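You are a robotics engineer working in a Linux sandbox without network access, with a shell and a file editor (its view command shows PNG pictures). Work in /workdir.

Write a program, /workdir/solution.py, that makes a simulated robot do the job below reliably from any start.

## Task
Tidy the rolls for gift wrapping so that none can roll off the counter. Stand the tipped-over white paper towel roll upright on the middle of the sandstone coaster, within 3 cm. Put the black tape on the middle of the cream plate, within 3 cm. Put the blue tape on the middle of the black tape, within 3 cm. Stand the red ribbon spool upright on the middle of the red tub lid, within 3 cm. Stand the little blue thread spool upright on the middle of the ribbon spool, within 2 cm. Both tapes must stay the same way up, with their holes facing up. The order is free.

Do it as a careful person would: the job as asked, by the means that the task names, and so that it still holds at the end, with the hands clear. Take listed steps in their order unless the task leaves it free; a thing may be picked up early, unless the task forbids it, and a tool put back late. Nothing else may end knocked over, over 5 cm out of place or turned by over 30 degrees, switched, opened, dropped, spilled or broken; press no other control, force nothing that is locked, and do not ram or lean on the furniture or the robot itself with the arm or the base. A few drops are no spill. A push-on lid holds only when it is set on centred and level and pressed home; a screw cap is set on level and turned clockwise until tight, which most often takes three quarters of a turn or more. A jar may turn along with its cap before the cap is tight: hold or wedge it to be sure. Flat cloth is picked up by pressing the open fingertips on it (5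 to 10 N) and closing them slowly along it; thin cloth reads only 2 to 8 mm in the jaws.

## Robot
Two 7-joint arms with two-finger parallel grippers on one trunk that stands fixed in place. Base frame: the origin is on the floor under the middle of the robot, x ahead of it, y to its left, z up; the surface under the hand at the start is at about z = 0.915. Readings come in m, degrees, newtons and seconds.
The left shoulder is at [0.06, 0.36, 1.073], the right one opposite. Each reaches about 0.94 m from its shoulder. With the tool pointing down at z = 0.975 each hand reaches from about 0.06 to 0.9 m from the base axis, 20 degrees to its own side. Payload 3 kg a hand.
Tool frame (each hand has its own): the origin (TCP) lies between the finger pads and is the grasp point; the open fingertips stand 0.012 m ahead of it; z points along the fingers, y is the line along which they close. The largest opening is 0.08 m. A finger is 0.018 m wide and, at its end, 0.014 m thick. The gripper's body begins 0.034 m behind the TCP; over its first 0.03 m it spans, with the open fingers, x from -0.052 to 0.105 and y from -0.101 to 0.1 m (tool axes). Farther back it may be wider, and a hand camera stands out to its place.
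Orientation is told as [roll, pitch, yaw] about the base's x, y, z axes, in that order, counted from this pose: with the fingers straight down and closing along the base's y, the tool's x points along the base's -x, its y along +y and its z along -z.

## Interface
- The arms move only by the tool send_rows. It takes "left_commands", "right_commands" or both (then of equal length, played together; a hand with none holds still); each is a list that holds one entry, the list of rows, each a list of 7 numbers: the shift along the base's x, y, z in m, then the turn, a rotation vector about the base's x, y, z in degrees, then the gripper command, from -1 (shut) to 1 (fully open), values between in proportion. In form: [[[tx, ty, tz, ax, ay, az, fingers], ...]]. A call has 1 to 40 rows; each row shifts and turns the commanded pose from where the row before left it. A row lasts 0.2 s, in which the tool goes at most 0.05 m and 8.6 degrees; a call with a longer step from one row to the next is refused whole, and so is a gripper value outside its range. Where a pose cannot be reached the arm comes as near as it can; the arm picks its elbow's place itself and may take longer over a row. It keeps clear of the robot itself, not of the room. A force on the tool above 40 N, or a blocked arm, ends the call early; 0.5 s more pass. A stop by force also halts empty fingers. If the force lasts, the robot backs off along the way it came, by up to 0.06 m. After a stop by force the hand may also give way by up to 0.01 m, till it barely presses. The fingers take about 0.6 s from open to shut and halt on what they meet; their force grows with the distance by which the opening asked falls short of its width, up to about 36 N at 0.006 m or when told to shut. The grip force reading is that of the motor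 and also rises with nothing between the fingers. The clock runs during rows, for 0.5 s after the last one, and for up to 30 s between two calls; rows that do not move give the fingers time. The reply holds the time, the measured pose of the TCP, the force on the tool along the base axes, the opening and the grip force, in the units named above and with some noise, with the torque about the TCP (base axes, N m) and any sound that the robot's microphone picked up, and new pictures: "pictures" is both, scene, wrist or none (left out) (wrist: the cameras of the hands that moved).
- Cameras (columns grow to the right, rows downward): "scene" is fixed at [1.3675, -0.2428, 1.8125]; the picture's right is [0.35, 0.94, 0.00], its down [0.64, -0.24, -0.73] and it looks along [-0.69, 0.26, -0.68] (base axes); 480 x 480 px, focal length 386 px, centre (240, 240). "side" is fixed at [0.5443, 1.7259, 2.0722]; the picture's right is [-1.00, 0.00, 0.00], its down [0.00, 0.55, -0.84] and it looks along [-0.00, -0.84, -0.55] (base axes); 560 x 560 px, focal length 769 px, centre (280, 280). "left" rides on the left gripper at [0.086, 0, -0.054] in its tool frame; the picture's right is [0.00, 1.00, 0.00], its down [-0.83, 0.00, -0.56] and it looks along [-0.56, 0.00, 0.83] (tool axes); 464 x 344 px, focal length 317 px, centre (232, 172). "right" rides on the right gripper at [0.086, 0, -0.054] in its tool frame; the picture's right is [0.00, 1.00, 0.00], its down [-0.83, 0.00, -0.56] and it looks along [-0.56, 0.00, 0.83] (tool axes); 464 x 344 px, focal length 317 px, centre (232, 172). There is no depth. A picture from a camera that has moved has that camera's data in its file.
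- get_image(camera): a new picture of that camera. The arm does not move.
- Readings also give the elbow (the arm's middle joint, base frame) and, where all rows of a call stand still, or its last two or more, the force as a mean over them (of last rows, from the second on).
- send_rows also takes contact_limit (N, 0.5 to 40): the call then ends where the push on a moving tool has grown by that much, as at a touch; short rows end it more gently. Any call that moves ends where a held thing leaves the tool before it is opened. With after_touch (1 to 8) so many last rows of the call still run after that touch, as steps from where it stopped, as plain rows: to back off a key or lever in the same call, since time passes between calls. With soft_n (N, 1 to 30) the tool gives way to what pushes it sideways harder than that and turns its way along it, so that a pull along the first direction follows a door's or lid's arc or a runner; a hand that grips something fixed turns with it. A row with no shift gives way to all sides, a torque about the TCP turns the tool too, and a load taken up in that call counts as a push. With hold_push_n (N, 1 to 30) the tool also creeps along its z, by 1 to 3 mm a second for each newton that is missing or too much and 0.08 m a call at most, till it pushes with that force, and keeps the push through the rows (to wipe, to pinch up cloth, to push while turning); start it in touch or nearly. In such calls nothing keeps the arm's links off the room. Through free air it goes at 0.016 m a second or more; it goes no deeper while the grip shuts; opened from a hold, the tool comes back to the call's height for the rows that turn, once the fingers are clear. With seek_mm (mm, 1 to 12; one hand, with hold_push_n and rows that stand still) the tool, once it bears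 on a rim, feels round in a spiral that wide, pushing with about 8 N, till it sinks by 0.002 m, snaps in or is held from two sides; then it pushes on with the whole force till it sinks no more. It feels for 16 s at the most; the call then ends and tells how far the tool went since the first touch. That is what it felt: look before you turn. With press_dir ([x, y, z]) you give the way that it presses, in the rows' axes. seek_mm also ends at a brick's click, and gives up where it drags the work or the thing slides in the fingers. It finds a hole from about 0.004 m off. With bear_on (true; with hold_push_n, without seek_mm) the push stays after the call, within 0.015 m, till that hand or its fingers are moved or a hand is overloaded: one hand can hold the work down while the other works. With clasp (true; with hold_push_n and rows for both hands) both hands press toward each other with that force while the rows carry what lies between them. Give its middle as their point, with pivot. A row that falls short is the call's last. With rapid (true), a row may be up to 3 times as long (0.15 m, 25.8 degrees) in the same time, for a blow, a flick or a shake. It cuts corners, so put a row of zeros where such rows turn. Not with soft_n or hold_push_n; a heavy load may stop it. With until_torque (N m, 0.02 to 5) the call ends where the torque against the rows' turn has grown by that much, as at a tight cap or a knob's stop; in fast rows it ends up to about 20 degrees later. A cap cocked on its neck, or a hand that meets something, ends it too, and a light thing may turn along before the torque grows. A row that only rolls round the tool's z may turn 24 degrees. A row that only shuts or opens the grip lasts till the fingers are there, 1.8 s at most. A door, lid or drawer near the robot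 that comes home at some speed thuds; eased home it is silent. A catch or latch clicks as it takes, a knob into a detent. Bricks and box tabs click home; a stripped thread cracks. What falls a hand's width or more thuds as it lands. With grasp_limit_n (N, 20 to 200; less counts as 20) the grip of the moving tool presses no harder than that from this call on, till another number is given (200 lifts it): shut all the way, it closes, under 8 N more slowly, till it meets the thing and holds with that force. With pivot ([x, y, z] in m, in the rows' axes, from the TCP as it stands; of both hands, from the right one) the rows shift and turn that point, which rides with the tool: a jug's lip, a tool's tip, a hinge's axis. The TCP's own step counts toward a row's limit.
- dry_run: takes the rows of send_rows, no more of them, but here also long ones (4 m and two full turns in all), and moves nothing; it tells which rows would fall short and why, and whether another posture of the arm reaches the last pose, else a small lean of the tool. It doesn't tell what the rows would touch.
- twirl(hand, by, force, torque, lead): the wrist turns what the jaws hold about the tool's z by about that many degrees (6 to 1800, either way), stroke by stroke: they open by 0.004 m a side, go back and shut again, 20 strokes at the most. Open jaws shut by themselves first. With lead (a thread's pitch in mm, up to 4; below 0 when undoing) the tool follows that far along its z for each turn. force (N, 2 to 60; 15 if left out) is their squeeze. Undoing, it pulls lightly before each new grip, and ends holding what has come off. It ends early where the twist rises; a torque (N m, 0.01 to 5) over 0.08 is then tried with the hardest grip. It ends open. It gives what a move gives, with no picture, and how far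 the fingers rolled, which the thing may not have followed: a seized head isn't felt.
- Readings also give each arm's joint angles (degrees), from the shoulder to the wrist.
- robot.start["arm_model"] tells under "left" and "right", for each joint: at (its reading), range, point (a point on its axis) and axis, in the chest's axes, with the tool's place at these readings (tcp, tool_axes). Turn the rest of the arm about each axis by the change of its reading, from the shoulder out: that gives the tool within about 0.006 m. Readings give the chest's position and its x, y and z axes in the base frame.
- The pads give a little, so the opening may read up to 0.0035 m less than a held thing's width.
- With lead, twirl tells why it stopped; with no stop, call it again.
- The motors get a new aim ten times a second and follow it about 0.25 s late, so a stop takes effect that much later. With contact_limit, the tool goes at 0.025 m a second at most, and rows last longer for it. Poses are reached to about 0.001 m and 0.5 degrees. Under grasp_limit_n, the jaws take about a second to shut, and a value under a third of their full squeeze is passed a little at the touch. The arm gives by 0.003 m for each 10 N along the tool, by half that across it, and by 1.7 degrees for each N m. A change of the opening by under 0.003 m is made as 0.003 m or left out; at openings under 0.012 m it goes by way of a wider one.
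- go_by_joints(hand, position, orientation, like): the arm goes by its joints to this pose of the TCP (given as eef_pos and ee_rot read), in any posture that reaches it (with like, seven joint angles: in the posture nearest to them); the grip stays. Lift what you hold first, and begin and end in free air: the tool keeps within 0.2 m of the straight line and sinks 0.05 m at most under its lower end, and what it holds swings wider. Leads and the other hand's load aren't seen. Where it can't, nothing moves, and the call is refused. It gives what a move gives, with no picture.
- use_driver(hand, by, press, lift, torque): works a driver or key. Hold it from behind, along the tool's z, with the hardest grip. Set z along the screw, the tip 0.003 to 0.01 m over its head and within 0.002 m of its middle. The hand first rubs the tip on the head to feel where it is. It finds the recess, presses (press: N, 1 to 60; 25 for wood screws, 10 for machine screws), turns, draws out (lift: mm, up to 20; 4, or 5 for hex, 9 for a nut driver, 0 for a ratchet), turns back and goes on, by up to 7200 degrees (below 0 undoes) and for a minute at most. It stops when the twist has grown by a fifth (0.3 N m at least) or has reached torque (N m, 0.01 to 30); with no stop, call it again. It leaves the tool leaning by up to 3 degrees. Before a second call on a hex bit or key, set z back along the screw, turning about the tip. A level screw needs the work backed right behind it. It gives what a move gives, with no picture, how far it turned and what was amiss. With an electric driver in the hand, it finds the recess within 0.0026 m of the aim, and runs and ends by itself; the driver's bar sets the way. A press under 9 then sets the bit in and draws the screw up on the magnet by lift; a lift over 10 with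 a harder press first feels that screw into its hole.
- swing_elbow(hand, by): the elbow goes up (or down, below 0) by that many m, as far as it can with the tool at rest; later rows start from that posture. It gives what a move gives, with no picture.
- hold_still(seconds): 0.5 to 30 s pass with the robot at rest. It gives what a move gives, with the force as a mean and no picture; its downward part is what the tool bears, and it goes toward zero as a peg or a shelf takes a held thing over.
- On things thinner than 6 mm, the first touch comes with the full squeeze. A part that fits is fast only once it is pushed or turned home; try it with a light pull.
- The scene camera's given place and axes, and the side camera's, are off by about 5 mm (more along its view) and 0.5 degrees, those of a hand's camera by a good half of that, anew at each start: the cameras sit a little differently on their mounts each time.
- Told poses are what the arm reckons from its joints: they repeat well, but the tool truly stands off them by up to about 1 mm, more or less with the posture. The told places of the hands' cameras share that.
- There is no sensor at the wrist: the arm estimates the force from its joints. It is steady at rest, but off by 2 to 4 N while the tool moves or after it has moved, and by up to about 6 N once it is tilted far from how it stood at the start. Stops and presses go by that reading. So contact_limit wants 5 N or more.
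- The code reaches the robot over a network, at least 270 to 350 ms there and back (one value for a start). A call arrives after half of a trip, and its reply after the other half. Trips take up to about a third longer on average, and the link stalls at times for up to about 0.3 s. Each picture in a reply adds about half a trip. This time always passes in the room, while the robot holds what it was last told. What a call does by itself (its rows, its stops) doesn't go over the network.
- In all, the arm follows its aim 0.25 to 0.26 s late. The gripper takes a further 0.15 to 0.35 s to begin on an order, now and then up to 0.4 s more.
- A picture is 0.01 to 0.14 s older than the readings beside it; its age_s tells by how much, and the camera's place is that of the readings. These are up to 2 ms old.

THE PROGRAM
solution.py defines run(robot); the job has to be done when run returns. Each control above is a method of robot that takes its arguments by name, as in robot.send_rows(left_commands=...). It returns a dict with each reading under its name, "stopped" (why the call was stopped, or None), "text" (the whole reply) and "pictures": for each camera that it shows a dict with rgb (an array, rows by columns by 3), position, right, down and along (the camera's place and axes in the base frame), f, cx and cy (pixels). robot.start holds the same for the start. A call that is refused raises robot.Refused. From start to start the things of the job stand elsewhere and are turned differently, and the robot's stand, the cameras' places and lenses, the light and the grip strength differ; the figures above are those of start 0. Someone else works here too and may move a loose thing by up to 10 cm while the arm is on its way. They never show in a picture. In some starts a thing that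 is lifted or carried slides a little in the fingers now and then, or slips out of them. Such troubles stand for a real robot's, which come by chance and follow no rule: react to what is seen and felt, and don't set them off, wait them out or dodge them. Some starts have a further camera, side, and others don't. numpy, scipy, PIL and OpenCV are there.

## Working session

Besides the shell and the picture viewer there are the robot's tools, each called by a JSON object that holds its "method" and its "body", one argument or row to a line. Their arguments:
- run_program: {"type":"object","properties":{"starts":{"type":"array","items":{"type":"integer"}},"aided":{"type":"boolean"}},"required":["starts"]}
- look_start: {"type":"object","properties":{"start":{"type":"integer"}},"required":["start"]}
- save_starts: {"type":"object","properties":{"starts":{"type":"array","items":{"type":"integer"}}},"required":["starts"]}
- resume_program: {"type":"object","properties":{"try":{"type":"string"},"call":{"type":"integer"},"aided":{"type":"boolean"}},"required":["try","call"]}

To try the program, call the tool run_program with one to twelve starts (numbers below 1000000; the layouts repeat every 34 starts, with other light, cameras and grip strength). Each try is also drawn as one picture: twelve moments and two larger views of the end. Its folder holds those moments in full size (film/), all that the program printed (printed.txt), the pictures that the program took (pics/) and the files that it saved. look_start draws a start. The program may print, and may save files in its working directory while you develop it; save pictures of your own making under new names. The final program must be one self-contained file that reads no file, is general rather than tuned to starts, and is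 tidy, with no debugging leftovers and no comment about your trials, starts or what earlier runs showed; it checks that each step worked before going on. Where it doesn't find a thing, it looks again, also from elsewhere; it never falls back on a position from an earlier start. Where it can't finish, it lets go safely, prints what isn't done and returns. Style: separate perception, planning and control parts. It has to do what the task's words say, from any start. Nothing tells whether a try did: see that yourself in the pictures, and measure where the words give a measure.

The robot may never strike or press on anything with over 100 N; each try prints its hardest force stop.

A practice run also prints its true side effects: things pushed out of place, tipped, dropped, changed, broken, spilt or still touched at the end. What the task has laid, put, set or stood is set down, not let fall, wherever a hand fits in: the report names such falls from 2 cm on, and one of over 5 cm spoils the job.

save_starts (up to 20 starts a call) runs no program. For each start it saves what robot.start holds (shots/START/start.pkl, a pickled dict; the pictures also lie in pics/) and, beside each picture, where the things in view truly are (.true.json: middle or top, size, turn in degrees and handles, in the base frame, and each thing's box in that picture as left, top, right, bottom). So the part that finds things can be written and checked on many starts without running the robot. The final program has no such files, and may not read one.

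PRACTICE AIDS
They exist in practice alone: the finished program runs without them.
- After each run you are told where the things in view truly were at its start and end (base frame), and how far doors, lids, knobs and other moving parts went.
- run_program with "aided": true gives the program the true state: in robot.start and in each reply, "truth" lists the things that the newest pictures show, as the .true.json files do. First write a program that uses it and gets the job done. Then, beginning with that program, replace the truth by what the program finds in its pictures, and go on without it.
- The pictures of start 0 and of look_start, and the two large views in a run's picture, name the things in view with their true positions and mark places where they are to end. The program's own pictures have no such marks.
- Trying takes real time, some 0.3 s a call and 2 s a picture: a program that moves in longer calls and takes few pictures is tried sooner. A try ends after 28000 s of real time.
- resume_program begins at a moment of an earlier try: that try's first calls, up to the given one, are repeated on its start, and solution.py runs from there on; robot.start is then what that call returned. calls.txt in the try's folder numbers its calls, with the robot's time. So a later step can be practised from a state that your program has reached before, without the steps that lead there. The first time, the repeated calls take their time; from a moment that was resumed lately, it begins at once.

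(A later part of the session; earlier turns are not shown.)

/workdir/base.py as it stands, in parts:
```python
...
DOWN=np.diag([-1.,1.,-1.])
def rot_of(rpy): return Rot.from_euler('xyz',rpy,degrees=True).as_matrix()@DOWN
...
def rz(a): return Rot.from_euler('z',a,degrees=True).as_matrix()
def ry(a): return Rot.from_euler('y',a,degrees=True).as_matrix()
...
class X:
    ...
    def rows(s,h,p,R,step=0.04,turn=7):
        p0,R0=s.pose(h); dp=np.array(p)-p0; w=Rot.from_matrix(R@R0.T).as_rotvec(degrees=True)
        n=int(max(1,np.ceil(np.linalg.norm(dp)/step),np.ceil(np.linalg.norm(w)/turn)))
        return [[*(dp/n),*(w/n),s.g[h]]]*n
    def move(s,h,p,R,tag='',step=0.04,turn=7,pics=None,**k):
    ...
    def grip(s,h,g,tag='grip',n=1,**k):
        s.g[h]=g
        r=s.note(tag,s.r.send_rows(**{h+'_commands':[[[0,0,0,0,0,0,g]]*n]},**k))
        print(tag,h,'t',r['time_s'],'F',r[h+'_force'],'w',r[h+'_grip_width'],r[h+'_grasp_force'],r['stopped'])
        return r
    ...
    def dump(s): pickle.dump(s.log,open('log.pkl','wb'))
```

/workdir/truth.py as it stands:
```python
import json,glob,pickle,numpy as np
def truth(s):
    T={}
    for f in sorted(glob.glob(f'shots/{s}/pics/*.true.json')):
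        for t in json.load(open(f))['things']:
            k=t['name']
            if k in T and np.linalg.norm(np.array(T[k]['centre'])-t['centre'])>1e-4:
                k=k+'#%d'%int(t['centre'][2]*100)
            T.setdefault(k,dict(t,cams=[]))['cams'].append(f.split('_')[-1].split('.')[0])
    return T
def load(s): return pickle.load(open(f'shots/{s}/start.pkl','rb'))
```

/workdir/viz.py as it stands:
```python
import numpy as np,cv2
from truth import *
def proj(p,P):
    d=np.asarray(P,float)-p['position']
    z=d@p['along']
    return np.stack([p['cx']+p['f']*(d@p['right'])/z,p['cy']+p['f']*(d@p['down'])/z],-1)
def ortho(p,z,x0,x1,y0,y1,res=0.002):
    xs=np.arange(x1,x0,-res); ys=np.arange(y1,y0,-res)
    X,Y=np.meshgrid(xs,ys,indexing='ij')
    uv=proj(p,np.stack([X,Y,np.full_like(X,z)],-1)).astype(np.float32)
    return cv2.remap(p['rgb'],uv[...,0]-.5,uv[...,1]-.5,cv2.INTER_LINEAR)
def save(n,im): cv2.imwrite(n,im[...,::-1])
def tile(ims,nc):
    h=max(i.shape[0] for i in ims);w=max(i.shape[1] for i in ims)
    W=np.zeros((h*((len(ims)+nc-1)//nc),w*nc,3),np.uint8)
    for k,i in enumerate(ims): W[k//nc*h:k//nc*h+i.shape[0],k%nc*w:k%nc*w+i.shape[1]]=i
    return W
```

{"method": "run_program", "body": {
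  "starts": [0],
  "aided": true
}}

```text
start 0: the program ran to its end; ended at 46 s after 23 calls; force stops 0; side effects: none; picture: runs/003_start0/film.png
truly, at the start (base frame, m): paper towel roll middle [0.819, -0.378, 0.951], turned 76.0 degrees; sandstone coaster middle [0.552, -0.095, 0.918], turned -82.0 degrees; duct tape middle [0.361, -0.105, 0.939], turned 157.0 degrees; side plate middle [0.389, 0.087, 0.924], turned 3.0 degrees; masking tape middle [0.542, 0.344, 0.927], turned 27.0 degrees; ribbon spool middle [0.376, 0.29, 0.935], turned -176.0 degrees; food tub lid middle [0.816, 0.546, 1.013], turned -117.0 degrees; thread spool middle [0.618, 0.486, 0.931], turned 126.0 degrees; gift box lid middle [0.642, 0.059, 1.174], turned -72.0 degrees; pink gift box middle [0.642, 0.059, 1.118], turned -72.0 degrees; gift box lid middle [0.638, 0.055, 1.038], turned -81.0 degrees; pink gift box middle [0.638, 0.055, 0.981], turned -81.0 degrees; cake candles pack middle [0.806, 0.01, 1.008], turned -84.0 degrees; treat bags pack middle [0.855, -0.02, 1.02], turned -76.0 degrees; end cabinet drawer middle [0.532, 0.502, 0.778], slid to 0.0 (shut 0.0, open 0.42); balloons pack middle [0.82, 0.27, 1.024], turned -100.0 degrees
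truly, at the end (base frame, m): paper towel roll middle [0.819, -0.378, 0.951], turned 76.0 degrees; sandstone coaster middle [0.552, -0.095, 0.918], turned -82.0 degrees; duct tape middle [0.361, -0.105, 0.939], turned 157.0 degrees; side plate middle [0.389, 0.087, 0.924], turned 3.0 degrees; masking tape middle [0.542, 0.344, 0.927], turned 27.0 degrees; ribbon spool middle [0.376, 0.29, 0.935], turned -176.0 degrees; food tub lid middle [0.816, 0.546, 1.013], turned -117.0 degrees; thread spool middle [0.618, 0.486, 0.931], turned 126.0 degrees; gift box lid middle [0.642, 0.059, 1.174], turned -72.0 degrees; pink gift box middle [0.642, 0.059, 1.118], turned -72.0 degrees; gift box lid middle [0.638, 0.055, 1.038], turned -81.0 degrees
truly, parts that move: end cabinet drawer slides from 0 (shut) to 420 (open) mm: 0 at the start, 0 to 0 on the way, 0 at the end
96.5, 47.0] F [-1.9, 0.5, -0.6] w 0.08 0.0 None
o left t 39.5 err [-0.0005  0.0002  0.0004] [-0.2 -0.   0.1] q [-20.1, -34.6, 19.2, 115.5, 11.0, 97.4, 87.5] F [-1.1, 0.0, -0.4] w 0.08 0.0 None
o left t 42.3 err [ 0.0008 -0.0001 -0.0004] [ 0.3 -0.  -0.1] q [-47.8, -43.2, 34.3, 114.3, 22.9, 102.3, 118.7] F [-2.4, 0.1, 0.1] w 0.08 0.1 None
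o left t 44.9 err [0.0002 0.     0.0003] [-0.2 -0.3  0.1] q [-100.8, -77.6, 35.6, 108.5, 51.6, 133.2, 118.8] F [-1.4, 0.6, -0.9] w 0.08 0.1 None
taken
dict_keys(['stopped', 'text', 'taken', 'truth', 'pictures'])
{'stopped': None, 'text': 'right hand would fall short: row 1 (row 1: the arm is stretched; short by 0.623 m and 0.0 degrees; no clear posture reaches the last pose from here)', 'right hand would fall short': 'row 1 (row 1: the arm is stretched; short by 0.623 m and 0.0 degrees; no clear posture reaches the last pose from here)', 'truth': [{'name': 'paper towel roll', 'centre': [0.819, -0.378, 0.951], 'size': [0.072, 0.068, 0.28], 'yaw': 76.0, 'tilt': 90, 'foot_top_z': [0.906, 0.995]}, {'name': 'sandstone coaster', 'centre': [0.552, -0.095, 0.918], 'size': [0.1, 0.1, 0.007], 'yaw': -82.0, 'tilt': 0, 'foot_top_z': [0.915, 0.922]}, {'name': 'duct tape', 'centre': [0.361, -0.105, 0.939], 'size': [0.115, 0.115, 0.048], 'yaw': 157.0, 'tilt': 0, 'foot_top_z': [0.915, 0.963]}, {'name': 'side plate', 'centre': [0.389, 0.087, 0.924], 'size': [0.19, 0.19, 0.018], 'yaw': 3.0, 'tilt': 0, 'foot_top_z': [0.915, 0.933]}, {'name': 'masking tape', 'centre': [0.542, 0.344, 0.927], 'size': [0.112, 0.112, 0.025], 'yaw': 27.0, 'tilt': 0, 'foot_top_z': [0.915, 0.94]}, {'name': 'ribbon spool', 'centre': [0.376, 0.29, 0.935], 'size': [0.068, 0.068, 0.04], 'yaw': -176.0, 'tilt': 0, 'foot_top_z': [0.915, 0.955]}, {'name': 'food tub lid', 'centre': [0.816, 0.546, 1.013], 'size': [0.162, 0.162, 0.01], 'yaw': -117.0, 'tilt': 0, 'foot_top_z': [1.008, 1.018]}, {'name': 'thread spool', 'centre': [0.618, 0.486, 0.931], 'size': [0.029, 0.029, 0.032], 'yaw': 126.0, 'tilt': 0, 'foot_top_z': [0.915, 0.947]}, {'name': 'gift box lid', 'centre': [0.642, 0.059, 1.174], 'size': [0.128, 0.128, 0.028], 'yaw':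 -72.0, 'tilt': 0, 'foot_top_z': [1.16, 1.188]}, {'name': 'pink gift box', 'centre': [0.642, 0.059, 1.118], 'size': [0.121, 0.121, 0.133], 'yaw': -72.0, 'tilt': 0, 'foot_top_z': [1.051, 1.184]}, {'name': 'gift box lid', 'centre': [0.638, 0.055, 1.038], 'size': [0.128, 0.128, 0.028], 'yaw': -81.0, 'tilt': 0, 'foot_top_z': [1.024, 1.051]}], 'pictures': {}}
```

```bash
cd /workdir; ls runs/003_start0 runs/003_start0/*/; cat runs/003_start0/printed.txt | cut -c1-260 | head -60; cat runs/003_start0/calls.txt | cut -c1-200| head -5; python3 -c "
from viz import *
L=pickle.load(open('runs/003_start0/log.pkl','rb'))
ims=[]
for t,r in L[1:]:
  for c,p in r['pictures'].items():
    im=p['rgb'].copy(); cv2.putText(im,t+' '+c,(5,20),0,0.7,(255,255,0),2); ims.append(im)
save('/tmp/a.png',tile(ims[:12],4));save('/tmp/b.png',cv2.resize(tile(ims[12:],3),None,fx=1.4,fy=1.4,interpolation=cv2.INTER_CUBIC))
"
```

```text
runs/003_start0:
calls.txt
film
film.png
log.pkl
pics
printed.txt
solution.py

runs/003_start0/film/:
00_0s.png
01_6s.png
02_6s.png
03_11s.png
04_18s.png
05_26s.png
06_26s.png
07_32s.png
08_37s.png
09_42s.png
10_42s.png
11_46s.png

runs/003_start0/pics/:
000_left.json
000_left.png
000_right.json
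000_right.png
000_scene.json
000_scene.png
000_side.json
000_side.png
001_right.json
001_right.png
002_right.json
002_right.png
003_right.json
003_right.png
005_right.json
005_right.png
006_right.json
006_right.png
008_right.json
008_right.png
009_right.json
009_right.png
010_left.json
010_left.png
012_left.json
012_left.png
013_left.json
013_left.png
014_left.json
014_left.png
016_left.json
016_left.png
019_right.json
019_right.png
021_right.json
021_right.png
024_right.json
024_right.png
027_right.json
027_right.png
029_right.json
029_right.png
a right t 1.7 err [-0.0003  0.0007  0.    ] [0.1 0.  0. ] q [20.4, -11.1, -0.3, 89.5, 0.0, 101.6, 20.1] F [0.4, 0.3, -0.7] w 0.08 0.1 None
time_s: 1.7
left_eef_pos: [0.4656, 0.4079, 1.1757]
left_ee_rot: [0.0, 0.0, -0.1]
left_force: [-2.2, 1.3, -1.0]
left_ft_torque: [-0.05, -0.25, 0.01]
left_grip_width: 0.08
left_grasp_force: 0.1
left_joint angles: [-2.0, -27.5, -3.9, 130.8, -1.8, 76.7, -5.1]
left_elbow: [-0.013, 0.3631, 1.391]
right_eef_pos: [0.4997, -0.1993, 1.35]
right_ee_rot: [0.1, 0.0, 0.0]
right_force: [0.4, 0.3, -0.7]
right_ft_torque: [0.02, 0.0, -0.09]
right_grip_width: 0.08
right_grasp_force: 0.1
right_joint angles: [20.4, -11.1, -0.3, 89.5, 0.0, 101.6, 20.1]
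right_elbow: [0.079, -0.3531, 1.3992]
right joints allow a turn about the tool's z of: [100.0, -230.0]
chest position: [0.0002, 0.0001, 1.073]
chest axes: [[1.0, 0.0, -0.0002], [0.0, 1.0, -0.0002], [0.0002, 0.0002, 1.0]]
dict_keys(['stopped', 'text', 'time_s', 'left_eef_pos', 'left_ee_rot', 'left_force', 'left_ft_torque', 'left_grip_width', 'left_grasp_force', 'left_joint angles', 'left_elbow', 'right_eef_pos', 'right_ee_rot', 'right_force', 'right_ft_torque', 'right_grip_widt
b right t 3.9 err [ 0.0004 -0.0009 -0.0004] [0.1 0.1 0.1] q [12.5, -24.9, -12.9, 101.8, -5.4, 102.5, -0.4] F [-1.0, -0.2, -0.3] w 0.08 0.1 None
c right t 5.7 err [ 0.0005 -0.001   0.0006] [-0.2 -0.1 -0.1] q [11.9, -0.6, -16.0, 85.3, -0.3, 95.2, -4.1] F [-1.1, -1.4, 0.0] w 0.08 0.0 None
d right t 8.4 err [-0.0013  0.0003  0.0003] [-0.2 -0.2 -0.1] q [11.2, 19.7, -14.3, 73.7, 4.6, 87.0, -2.5] F [-0.3, -1.1, -1.4] w 0.08 0.0 None
e right t 11.2 err [ 0.0004 -0.0002  0.    ] [ 0.   0.2 -0.1] q [20.2, -1.9, -8.5, 101.8, -0.2, 80.3, 11.8] F [-2.2, -1.5, -0.9] w 0.08 0.0 None
f right t 13.7 err [0.0009 0.     0.0003] [ 0.1 -0.3  0.3] q [27.2, -18.9, -4.1, 94.9, 10.2, 126.3, 27.7] F [1.2, -1.7, -1.5] w 0.08 0.2 None
g right t 16.1 err [-0.0006  0.0005  0.0006] [ 0.2  0.2 -0.3] q [30.1, -31.2, 9.8, 137.0, 5.6, 73.9, 37.2] F [-1.9, -2.2, -0.3] w 0.08 0.1 None
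h left t 18.1 err [-0.0004  0.0002  0.    ] [-0.  -0.1 -0.1] q [-1.6, -24.3, -3.0, 102.0, -1.2, 102.1, -4.7] F [-0.6, -0.5, -1.7] w 0.08 0.1 None
i left t 19.8 err [ 0.0003 -0.0002 -0.0004] [0.3 0.  0.1] q [1.3, -23.1, 5.1, 98.2, 5.3, 129.7, 8.1] F [-0.1, 0.7, -0.2] w 0.08 0.0 None
j left t 23.0 err [ 0.     -0.0002  0.0003] [-0.2  0.2 -0.1] q [-8.8, 20.2, -6.9, 72.4, 2.5, 87.8, -15.4] F [-1.5, -0.2, -0.7] w 0.08 0.0 None
k left t 26.0 err [ 0.0006 -0.0004  0.0002] [ 0.  -0.1  0. ] q [-0.8, -39.1, 2.2, 150.5, 1.5, 68.5, 0.4] F [-0.8, 0.2, -0.2] w 0.08 0.2 None
l left t 28.4 err [-0.0005 -0.0004  0.0002] [0. 0. 0.] q [0.8, -32.1, 5.8, 115.9, 3.1, 96.1, 6.1] F [-0.5, 0.9, -1.8] w 0.08 0.0 None
m right t 32.0 err [-0.0005 -0.0003  0.    ] [-0.2 -0.   0.2] q [40.6, -5.7, -2.4, 71.7, -0.4, 114.1, -52.1] F [-3.1, -1.3, -1.0] w 0.08 0.0 None
n right t 34.5 err [ 0.0007  0.0009 -0.0004] [ 0.1  0.2 -0.3] q [45.4, -26.6, -12.4, 110.9, 42.5, 66.1, -64.4] F [-1.5, -1.5, 0.8] w 0.08 0.1 None
o left t 36.8 err [ 0.0006 -0.0001  0.0001] [0.1 0.  0. ] q [-9.5, -32.8, 12.7, 115.6, 6.8, 96.5, 47.0] F [-1.9, 0.5, -0.6] w 0.08 0.0 None
o left t 39.5 err [-0.0005  0.0002  0.0004] [-0.2 -0.   0.1] q [-20.1, -34.6, 19.2, 115.5, 11.0, 97.4, 87.5] F [-1.1, 0.0, -0.4] w 0.08 0.0 None
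o left t 42.3 err [ 0.0008 -0.0001 -0.0004] [ 0.3 -0.  -0.1] q [-47.8, -43.2, 34.3, 114.3, 22.9, 102.3, 118.7] F [-2.4, 0.1, 0.1] w 0.08 0.1 None
o left t 44.9 err [0.0002 0.     0.0003] [-0.2 -0.3  0.1] q [-100.8, -77.6, 35.6, 108.5, 51.6, 133.2, 118.8] F [-1.4, 0.6, -0.9] w 0.08 0.1 None
taken
dict_keys(['stopped', 'text', 'taken', 'truth', 'pictures'])
{'stopped': None, 'text': 'right hand would fall short: row 1 (row 1: the arm is stretched; short by 0.623 m and 0.0 degrees; no clear posture reaches the last pose from here)', 'right hand would fall short': 'row 1 (row 1: the arm is stretched; short by 0.623
1 1.7 s send_rows
2 3.9 s send_rows
3 5.7 s send_rows
4 8.4 s send_rows
5 11.2 s send_rows
```

View /tmp/a.png

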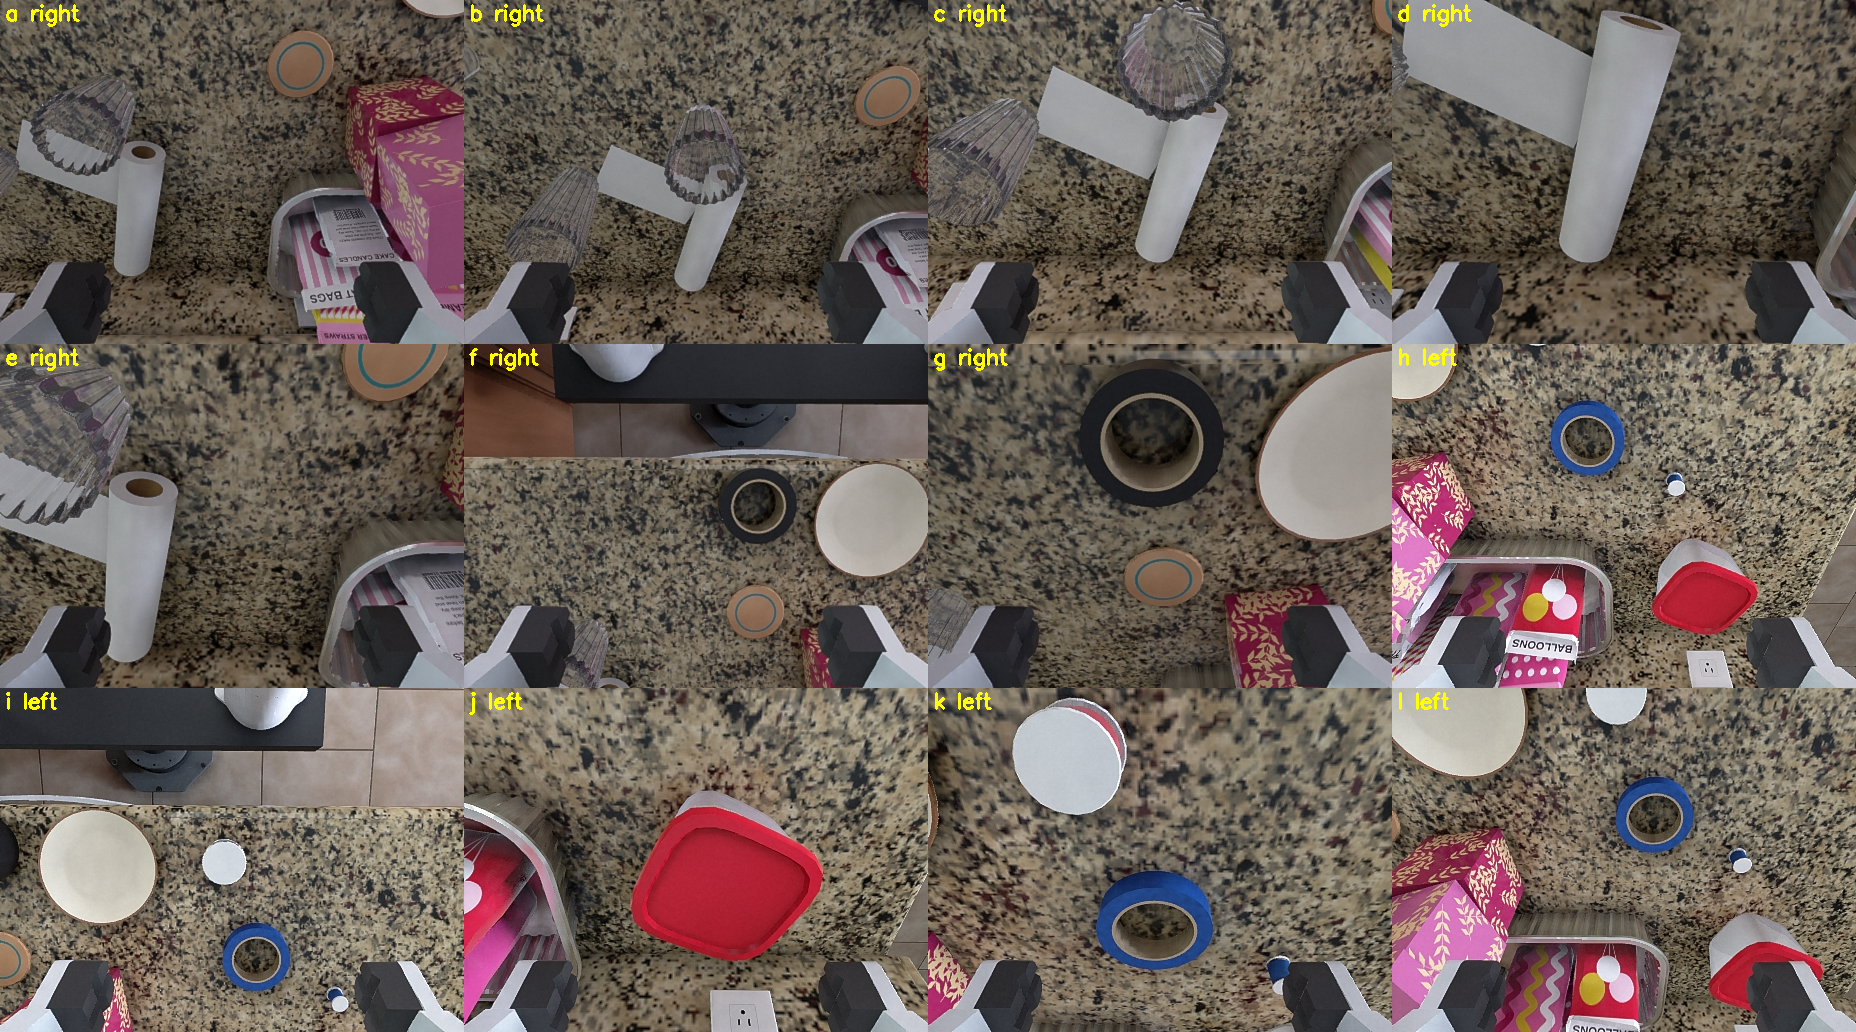

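View /tmp/b.png

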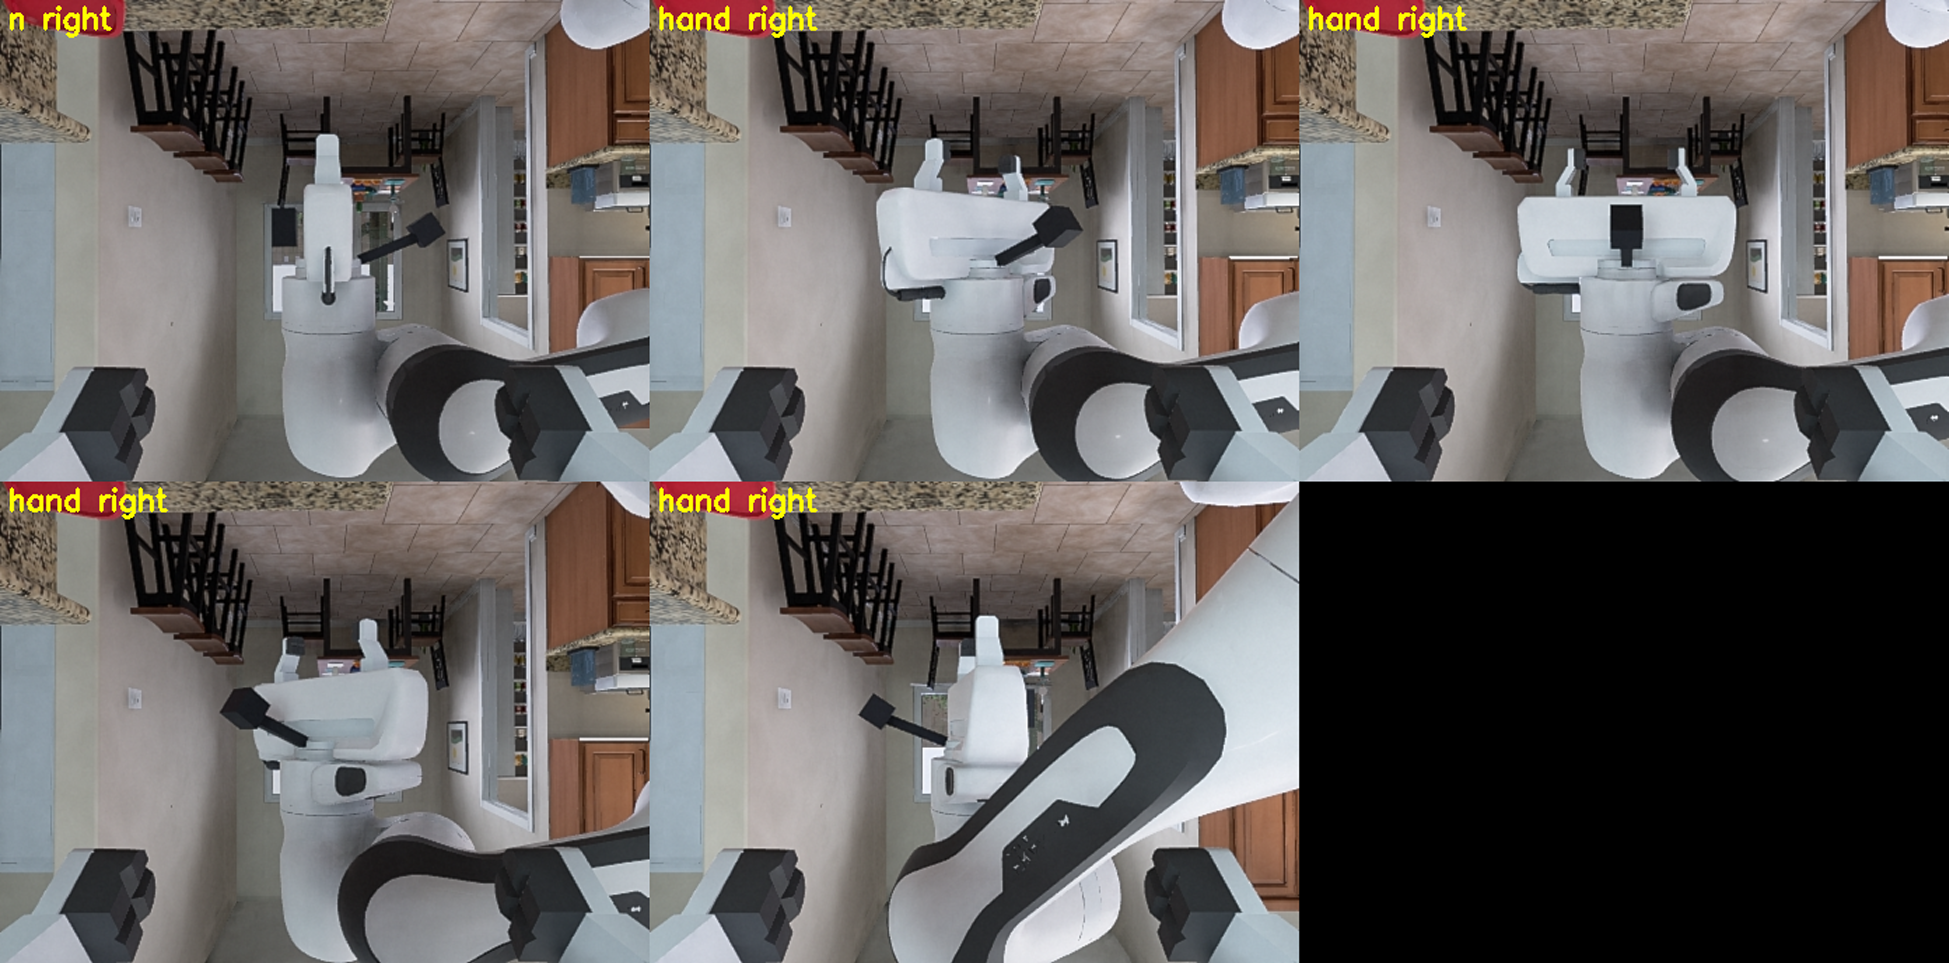

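```bash
cd /workdir; python3 -c "
from viz import *
from base import *
L=pickle.load(open('runs/003_start0/log.pkl','rb'))
ims=[]
last=None;k=0
for t,r in L[1:]:
  if 'left_eef_pos' in r: last=r
  if t in('n','hand'):
    k+=1
    if k not in (1,3): continue
    p=r['pictures']['right'];P=np.array(last['left_eef_pos']);R=rot_of(last['left_ee_rot'])
    ax=0 if k==1 else 1
    a=np.arange(-0.16,0.16,0.0004);b=np.arange(0.04,-0.32,-0.0004)
    A,B=np.meshgrid(a,b)
    uv=proj(p,P+A[...,None]*R[:,ax]+B[...,None]*R[:,2]).astype(np.float32)
    im=cv2.remap(p['rgb'],uv[...,0]-.5,uv[...,1]-.5,cv2.INTER_CUBIC)
    for x in np.arange(-0.16,0.16,0.02):
      u=int(round((x+0.16)/0.0004)); cv2.line(im,(u,0),(u,900),(0,255,255),1); cv2.putText(im,'%d'%round(x*1000),(u,15),0,0.45,(255,255,0),1)
    for x in np.arange(0.04,-0.32,-0.02):
      u=int(round((0.04-x)/0.0004)); cv2.line(im,(0,u),(800,u),(0,255,255),1); cv2.putText(im,'%d'%round(x*1000),(0,u),0,0.45,(255,255,0),1)
    ims.append(im); print((p['position']-P)@R)
save('/tmp/a.png',tile(ims,2))
"
```

```text
[ 3.000e-04 -4.237e-01 -8.010e-02]
[ 0.42467602  0.00114072 -0.07871808]
```

View /tmp/a.png

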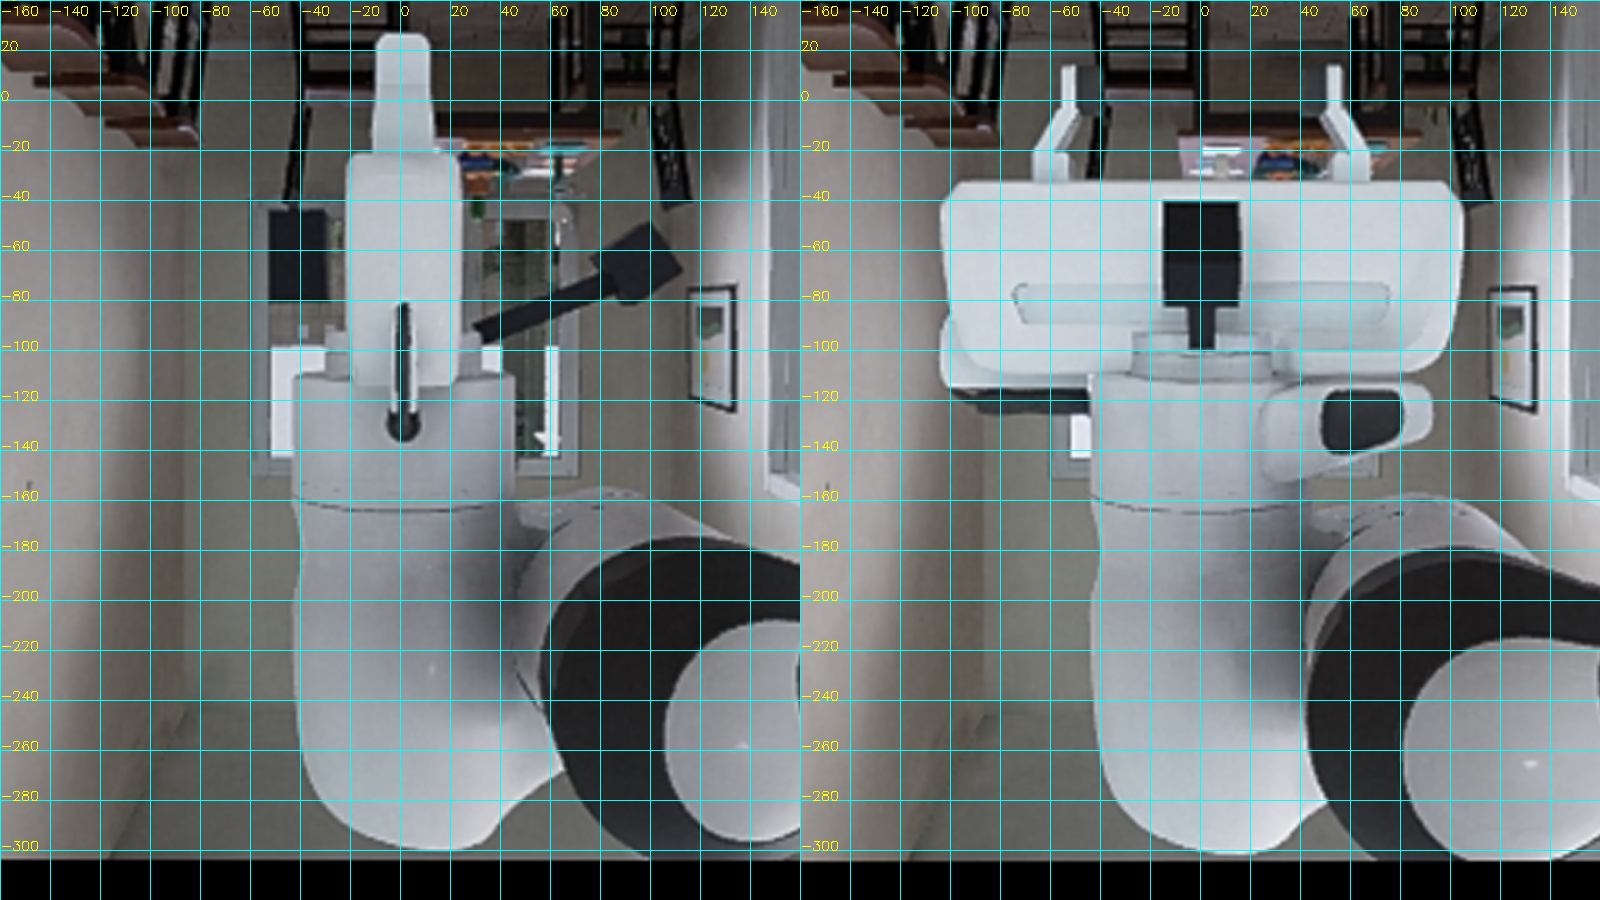

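```bash
cd /workdir; cat > kin0.py <<'E'
from base import *
class Chain:
    def __init__(s,m,chest):
        s.q0=np.radians(m['at']); s.lim=np.radians(m['range']); s.pt=np.array(m['point'])+chest; s.ax=np.array(m['axis']); s.ax/=np.linalg.norm(s.ax,axis=1)[:,None]
        s.p=np.array(m['tcp'])+chest; s.R=Rot.from_matrix(np.array(m['tool_axes']).T).as_matrix()
    def fk(s,q):
        R=np.eye(3);t=np.zeros(3);P=[];A=[]
        Rs=Rot.from_rotvec(s.ax*(q-s.q0)[:,None]).as_matrix()
        for i in range(7):
            P.append(R@s.pt[i]+t);A.append(R@s.ax[i])
            t=t+R@(s.pt[i]-Rs[i]@s.pt[i]);R=R@Rs[i]
        return R@s.p+t,R@s.R,np.array(P),np.array(A)
    def step(s,q,p,R,W=np.ones(7),it=3):
        for _ in range(it):
            pp,RR,P,A=s.fk(q)
            J=np.vstack([np.cross(A,pp-P).T,A.T])*W
            e=np.r_[p-pp,Rot.from_matrix(R@RR.T).as_rotvec()]
            q=q+W*(J.T@np.linalg.solve(J@J.T+1e-5*np.eye(6),e))
        return q
E
python3 -c "
from kin0 import *
np.set_printoptions(precision=1,suppress=True,linewidth=200)
L=[l for l in pickle.load(open('runs/003_start0/log.pkl','rb')) if 'left_eef_pos' in l[1]]
st=L[0][1]
for h in ['right','left']:
  c=Chain(st['arm_model'][h],np.array([0,0,1.073]))
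  for (t0,a),(t1,b) in zip(L,L[1:]):
    q0=np.radians(a[h+'_joint angles']);q1=np.array(b[h+'_joint angles'])
    if abs(np.degrees(q0)-q1).max()<1: continue
    p0,R0=np.array(a[h+'_eef_pos']),rot_of(a[h+'_ee_rot']);p1,R1=np.array(b[h+'_eef_pos']),rot_of(b[h+'_ee_rot'])
    w=Rot.from_matrix(R1@R0.T).as_rotvec();q=q0
    for f in np.linspace(0,1,30): q=c.step(q,p0+(p1-p0)*f,Rot.from_rotvec(w*f).as_matrix()@R0)
    print(h,t1,q1,np.degrees(q)-q1,(c.fk(np.radians(q1))[0]-p1)*1000)
"
```

```text
right a [ 20.4 -11.1  -0.3  89.5   0.  101.6  20.1] [ 0.6  0.1 -0.5 -0.1 -0.1 -0.   0.1] [-0.4 -0.2 -0. ]
right b [ 12.5 -24.9 -12.9 101.8  -5.4 102.5  -0.4] [ 1.  -0.  -0.6 -0.1 -0.3  0.1  0.3] [-0.1 -1.   0.1]
right c [ 11.9  -0.6 -16.   85.3  -0.3  95.2  -4.1] [ 0.6 -0.1 -0.6  0.1 -0.1 -0.   0.1] [ 0.4  0.4 -0.2]
right d [ 11.2  19.7 -14.3  73.7   4.6  87.   -2.5] [ 0.4  0.1 -0.5 -0.1  0.2  0.  -0. ] [-0.4  0.2 -0.3]
right e [ 20.2  -1.9  -8.5 101.8  -0.2  80.3  11.8] [ 0.3 -0.1 -0.4 -0.  -0.1  0.1 -0. ] [ 0.1  0.8 -0.7]
right f [ 27.2 -18.9  -4.1  94.9  10.2 126.3  27.7] [-2.4  0.   1.7  0.   0.4  0.1 -0.7] [-0.2  0.5  0.3]
right g [ 30.1 -31.2   9.8 137.    5.6  73.9  37.2] [-0.3  0.   0.2 -0.   0.1  0.  -0.1] [-0.2  0.2  0.2]
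right m [ 40.6  -5.7  -2.4  71.7  -0.4 114.1 -52.1] [ 1.5 -0.  -1.3  0.  -0.2  0.   0.1] [ 0.4 -0.3 -0.1]
right n [ 45.4 -26.6 -12.4 110.9  42.5  66.1 -64.4] [-2.1  0.3  1.4 -0.1  1.1  0.6 -0.7] [-0.4  0.2  0.6]
left h [ -1.6 -24.3  -3.  102.   -1.2 102.1  -4.7] [ 0.   0.  -0.   0.  -0.1  0.   0. ] [ 0.1 -0.1  0.4]
left i [  1.3 -23.1   5.1  98.2   5.3 129.7   8.1] [-0.1 -0.   0.  -0.   0.1  0.   0. ] [ 0.  -0.  -0.3]
left j [ -8.8  20.2  -6.9  72.4   2.5  87.8 -15.4] [-0.  -0.2  0.1  0.1 -0.  -0.  -0. ] [ 0.6  0.5 -0.6]
left k [ -0.8 -39.1   2.2 150.5   1.5  68.5   0.4] [-0.  -0.   0.1 -0.   0.   0.  -0. ] [ 0.   0.1 -0.3]
left l [  0.8 -32.1   5.8 115.9   3.1  96.1   6.1] [-0.1  0.   0.1 -0.1  0.1  0.  -0.1] [ 0.   0.4 -0.5]
left o [ -9.5 -32.8  12.7 115.6   6.8  96.5  47. ] [-0.1 -0.   0.   0.  -0.   0.  -0.1] [-0.  -0.6  0. ]
left o [-20.1 -34.6  19.2 115.5  11.   97.4  87.5] [-0.2 -0.1  0.1  0.   0.1  0.1 -0.2] [0.3 0.1 0.1]
left o [-47.8 -43.2  34.3 114.3  22.9 102.3 118.7] [16.3  6.  -8.1  0.8 -7.5 -3.6  8.5] [ 0.  -0.7  0.3]
left o [-100.8  -77.6   35.6  108.5   51.6  133.2  118.8] [ 43.3  29.4   1.8   5.3 -23.3 -27.6  29.2] [ 0.2 -0.2 -0.3]
```

```bash
cd /workdir; cat base.py > solution.py; cat >> solution.py <<'E'
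def run(robot):
    x=X(robot)
    T={}
    def upd(r):
        for t in r.get('truth',[]): T[t['name']]=t
    upd(robot.start)
    def C(n): return np.array(T[n]['centre'])
    def show(n):
        upd(x.last); print('   ',n,T[n]['centre'],T[n]['tilt'],T[n]['yaw'])
    up=np.array([0,0,1.])
    def pp(h,n,gp,R,tp,R2,op=1,hz=0.08):
        x.g[h]=op
        x.move(h,gp+up*0.12,R,n+' pre',pics='wrist')
        x.move(h,gp+up*0.03,R,n+' near',pics='wrist')
        x.move(h,gp,R,n+' at',contact_limit=8,pics='wrist'); show(n)
        x.grip(h,-1,pictures='wrist'); show(n)
        p=gp.copy(); p[2]=max(gp[2],tp[2])+hz
        x.move(h,p,R,n+' lift',pics='wrist'); show(n)
        print(robot.hold_still(seconds=0.5)['text'])
        q=tp.copy(); q[2]=p[2]
        x.move(h,q,R2,n+' carry',pics='wrist',step=0.03); show(n)
        x.move(h,tp+up*0.015,R2,n+' low',pics='wrist'); show(n)
        x.move(h,tp-up*0.012,R2,n+' set',contact_limit=6,step=0.003,pics='wrist'); show(n)
        print(x.last['text'])
        x.grip(h,op,pictures='wrist'); show(n)
        x.move(h,tp+up*0.12,R2,n+' away',pics='wrist'); show(n)
    try:
        o=np.array([0,-0.048,0.005])
        pp('right','duct tape',C('duct tape')+o,DOWN,C('side plate')+o+up*0.02,DOWN,op=0.5,hz=0.04)
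        x.move('right',[0.4,-0.3,1.3],DOWN,'park')
        o=np.array([0,0.047,0.004])
        pp('left','masking tape',C('masking tape')+o,DOWN,C('duct tape')+o+up*0.0365,DOWN,op=0.5,hz=0.04)
        R=ry(-20)@DOWN
        x.move('left',[0.4,0.3,1.2],DOWN,'park')
        pp('left','ribbon spool',C('ribbon spool')+up*0.008,rz(60)@R,C('food tub lid')+up*0.031,rz(15)@R,hz=0.04)
        pp('left','thread spool',C('thread spool')+up*0.005,rz(15)@R,C('ribbon spool')+up*0.041,rz(15)@R,op=0.5,hz=0.04)
        x.move('left',[0.4,0.4,1.3],DOWN,'park')
        # roll
        h='right';n='paper towel roll'
        u=rz(-14)@[1,0,0]
        R=rz(-14)@ry(-5)@rz(180)@DOWN
        gp=C(n)-0.02*u+up*0.008
        x.move(h,[0.6,-0.36,1.3],rz(80)@DOWN,'turn')
        x.move(h,[0.7,-0.36,1.2],R,'turn',pics='wrist')
        x.move(h,gp+up*0.08,R,'pre',pics='wrist')
        x.move(h,gp,R,'at',contact_limit=8,pics='wrist'); show(n)
        x.grip(h,-1,pictures='wrist'); show(n)
        x.move(h,gp+up*0.05,R,'lift',pics='wrist'); show(n)
        print(robot.hold_still(seconds=0.5)['text'])
        x.move(h,gp+up*0.25-0.1*u,R,'lift',pics='both'); show(n)
        R2=rz(-14)@ry(90)@rz(14)@R
        print(robot.dry_run(right_commands=[x.rows(h,gp+up*0.25-0.3*u,R2)])['text'])
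    finally:
        x.dump()
E
```

```text
(no output)
```

{"method": "run_program", "body": {
  "starts": [0],
  "aided": true
}}

```text
start 0: the program ran to its end; ended at 117 s after 56 calls; force stops 0; side effects: none; picture: runs/004_start0/film.png
truly, at the start (base frame, m): paper towel roll middle [0.819, -0.378, 0.951], turned 76.0 degrees; sandstone coaster middle [0.552, -0.095, 0.918], turned -82.0 degrees; duct tape middle [0.361, -0.105, 0.939], turned 157.0 degrees; side plate middle [0.389, 0.087, 0.924], turned 3.0 degrees; masking tape middle [0.542, 0.344, 0.927], turned 27.0 degrees; ribbon spool middle [0.376, 0.29, 0.935], turned -176.0 degrees; food tub lid middle [0.816, 0.546, 1.013], turned -117.0 degrees; thread spool middle [0.618, 0.486, 0.931], turned 126.0 degrees; gift box lid middle [0.642, 0.059, 1.174], turned -72.0 degrees; pink gift box middle [0.642, 0.059, 1.118], turned -72.0 degrees; gift box lid middle [0.638, 0.055, 1.038], turned -81.0 degrees; pink gift box middle [0.638, 0.055, 0.981], turned -81.0 degrees; cake candles pack middle [0.806, 0.01, 1.008], turned -84.0 degrees; treat bags pack middle [0.855, -0.02, 1.02], turned -76.0 degrees; end cabinet drawer middle [0.532, 0.502, 0.778], slid to 0.0 (shut 0.0, open 0.42); balloons pack middle [0.82, 0.27, 1.024], turned -100.0 degrees
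truly, at the end (base frame, m): paper towel roll middle [0.816, -0.385, 0.951], turned 76.0 degrees; sandstone coaster middle [0.552, -0.095, 0.918], turned -82.0 degrees; duct tape middle [0.388, 0.086, 0.945], turned 158.0 degrees; side plate middle [0.389, 0.087, 0.924], turned 3.0 degrees; masking tape middle [0.482, 0.305, 0.927], turned 25.0 degrees; ribbon spool middle [0.816, 0.546, 1.038], turned 140.0 degrees; food tub lid middle [0.816, 0.546, 1.013], turned -117.0 degrees; thread spool middle [0.817, 0.547, 1.074], turned 126.0 degrees; ribbed tumbler middle [0.6, -0.388, 0.989], turned -14.0 degrees; paper towel middle [0.73, -0.482, 0.915], its own corners [[0.639, -0.548, 0.915], [0.639, -0.547, 0.916], [0.733, -0.371, 0.915], [0.733, -0.371, 0.915]], 58% lying open; ribbed tumbler middle [0.72, -0.62, 1.001], turned -31.0 degrees; gift box lid middle [0.642, 0.059, 1.174], turned -72.0 degrees; treat bags pack middle [0.855, -0.02, 1.02], turned -76.0 degrees; pink gift box middle [0.642, 0.059, 1.118], turned -72.0 degrees; cake candles pack middle [0.806, 0.01, 1.008], turned -84.0 degrees; gift box lid middle [0.638, 0.055, 1.038], turned -81.0 degrees
truly, parts that move: end cabinet drawer slides from 0 (shut) to 420 (open) mm: 0 at the start, 0 to 0 on the way, 0 at the end
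.1 -0. ] q [-21.8, 32.5, 12.7, 60.4, -8.4, 67.9, 4.6] F [-1.8, 1.0, -2.0] w 0.0598 0.1 None
    thread spool [0.817, 0.547, 1.074] 0 126.0
park left t 95.5 err [ 0.0015 -0.0005  0.0011] [-0.4  0.  -0.3] q [-23.7, -36.1, 10.6, 118.0, 6.7, 97.7, -14.4] F [-1.7, 1.0, -0.4] w 0.0598 0.0 None
turn right t 99.6 err [-0.001  -0.0009 -0.0004] [ 0.1  0.2 -0.2] q [27.6, -1.3, -27.3, 86.0, -0.4, 95.3, -79.5] F [-1.3, -0.6, -0.8] w 0.0595 0.1 None
turn right t 103.0 err [-0.0003 -0.0003 -0.0003] [ 0.3 -0.1  0.4] q [20.5, 12.2, -23.2, 86.1, 4.2, 77.7, -169.1] F [-0.4, -0.7, -0.5] w 0.0595 0.1 None
pre right t 105.2 err [0.0004 0.0004 0.    ] [ 0.   0.1 -0.2] q [15.3, 36.0, -22.4, 75.1, 13.1, 66.6, -173.2] F [-1.1, -1.0, -1.2] w 0.0595 0.2 None
at right t 108.9 err [ 0.0004 -0.0006  0.0233] [ 0.   0.1 -0.2] q [16.0, 38.7, -22.7, 79.5, 14.9, 60.0, -174.3] F [-2.0, -2.3, 0.1] w 0.0598 0.2 stopped in row 3 (right hand): the force on the tool changed by as much as was asked; the commanded pose now lies on the row's line, as far along as the tool got
    paper towel roll [0.819, -0.378, 0.951] 90 76.0
grip right t 110.9 F [-1.7, 1.0, 3.3] w 0.0 26.9 stopped in row 1 (right hand): the held thing left the tool; the commanded pose is now the measured one
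    paper towel roll [0.818, -0.38, 0.946] 90 75.0
lift right t 112.1 err [-0.0006 -0.0002 -0.0017] [-0.3  0.1 -0. ] q [16.0, 37.1, -22.7, 78.4, 13.7, 62.5, -173.8] F [-1.5, -0.5, -0.6] w 0.0 26.6 None
    paper towel roll [0.817, -0.383, 0.95] 90 76.0
time_s: 113.6
left_eef_pos: [0.4017, 0.3999, 1.3009]
left_ee_rot: [-0.4, 0.0, -0.3]
left_force: [-1.0, -0.1, -1.7]
left_mean force: [-1.1, -0.05, -1.54]
left_ft_torque: [0.03, -0.18, 0.0]
left_grip_width: 0.0598
left_grasp_force: 0.0
left_joint angles: [-23.6, -36.1, 10.6, 118.0, 6.6, 97.7, -14.5]
left_elbow: [-0.045, 0.298, 1.3761]
right_eef_pos: [0.7991, -0.3732, 1.0072]
right_ee_rot: [0.3, 5.0, 166.0]
right_force: [-1.4, -0.5, 0.0]
right_mean force: [-1.39, -0.5, -0.07]
right_ft_torque: [-0.01, -0.26, -0.1]
right_grip_width: 0.0
right_grasp_force: 27.4
right_joint angles: [16.0, 37.1, -22.7, 78.3, 13.7, 62.5, -173.8]
right_elbow: [0.3101, -0.3208, 1.279]
chest position: [0.0001, -0.0001, 1.073]
chest axes: [[1.0, 0.0, 0.0], [0.0, 1.0, 0.0], [0.0, 0.0, 1.0]]
lift right t 116.5 err [ 0.0015  0.0011 -0.0006] [ 0.2  0.  -0.1] q [20.8, 13.4, -22.6, 83.2, 4.3, 79.5, -167.6] F [0.3, -2.5, -1.0] w 0.0 26.7 None
    paper towel roll [0.816, -0.385, 0.951] 90 76.0
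every row is in reach
```

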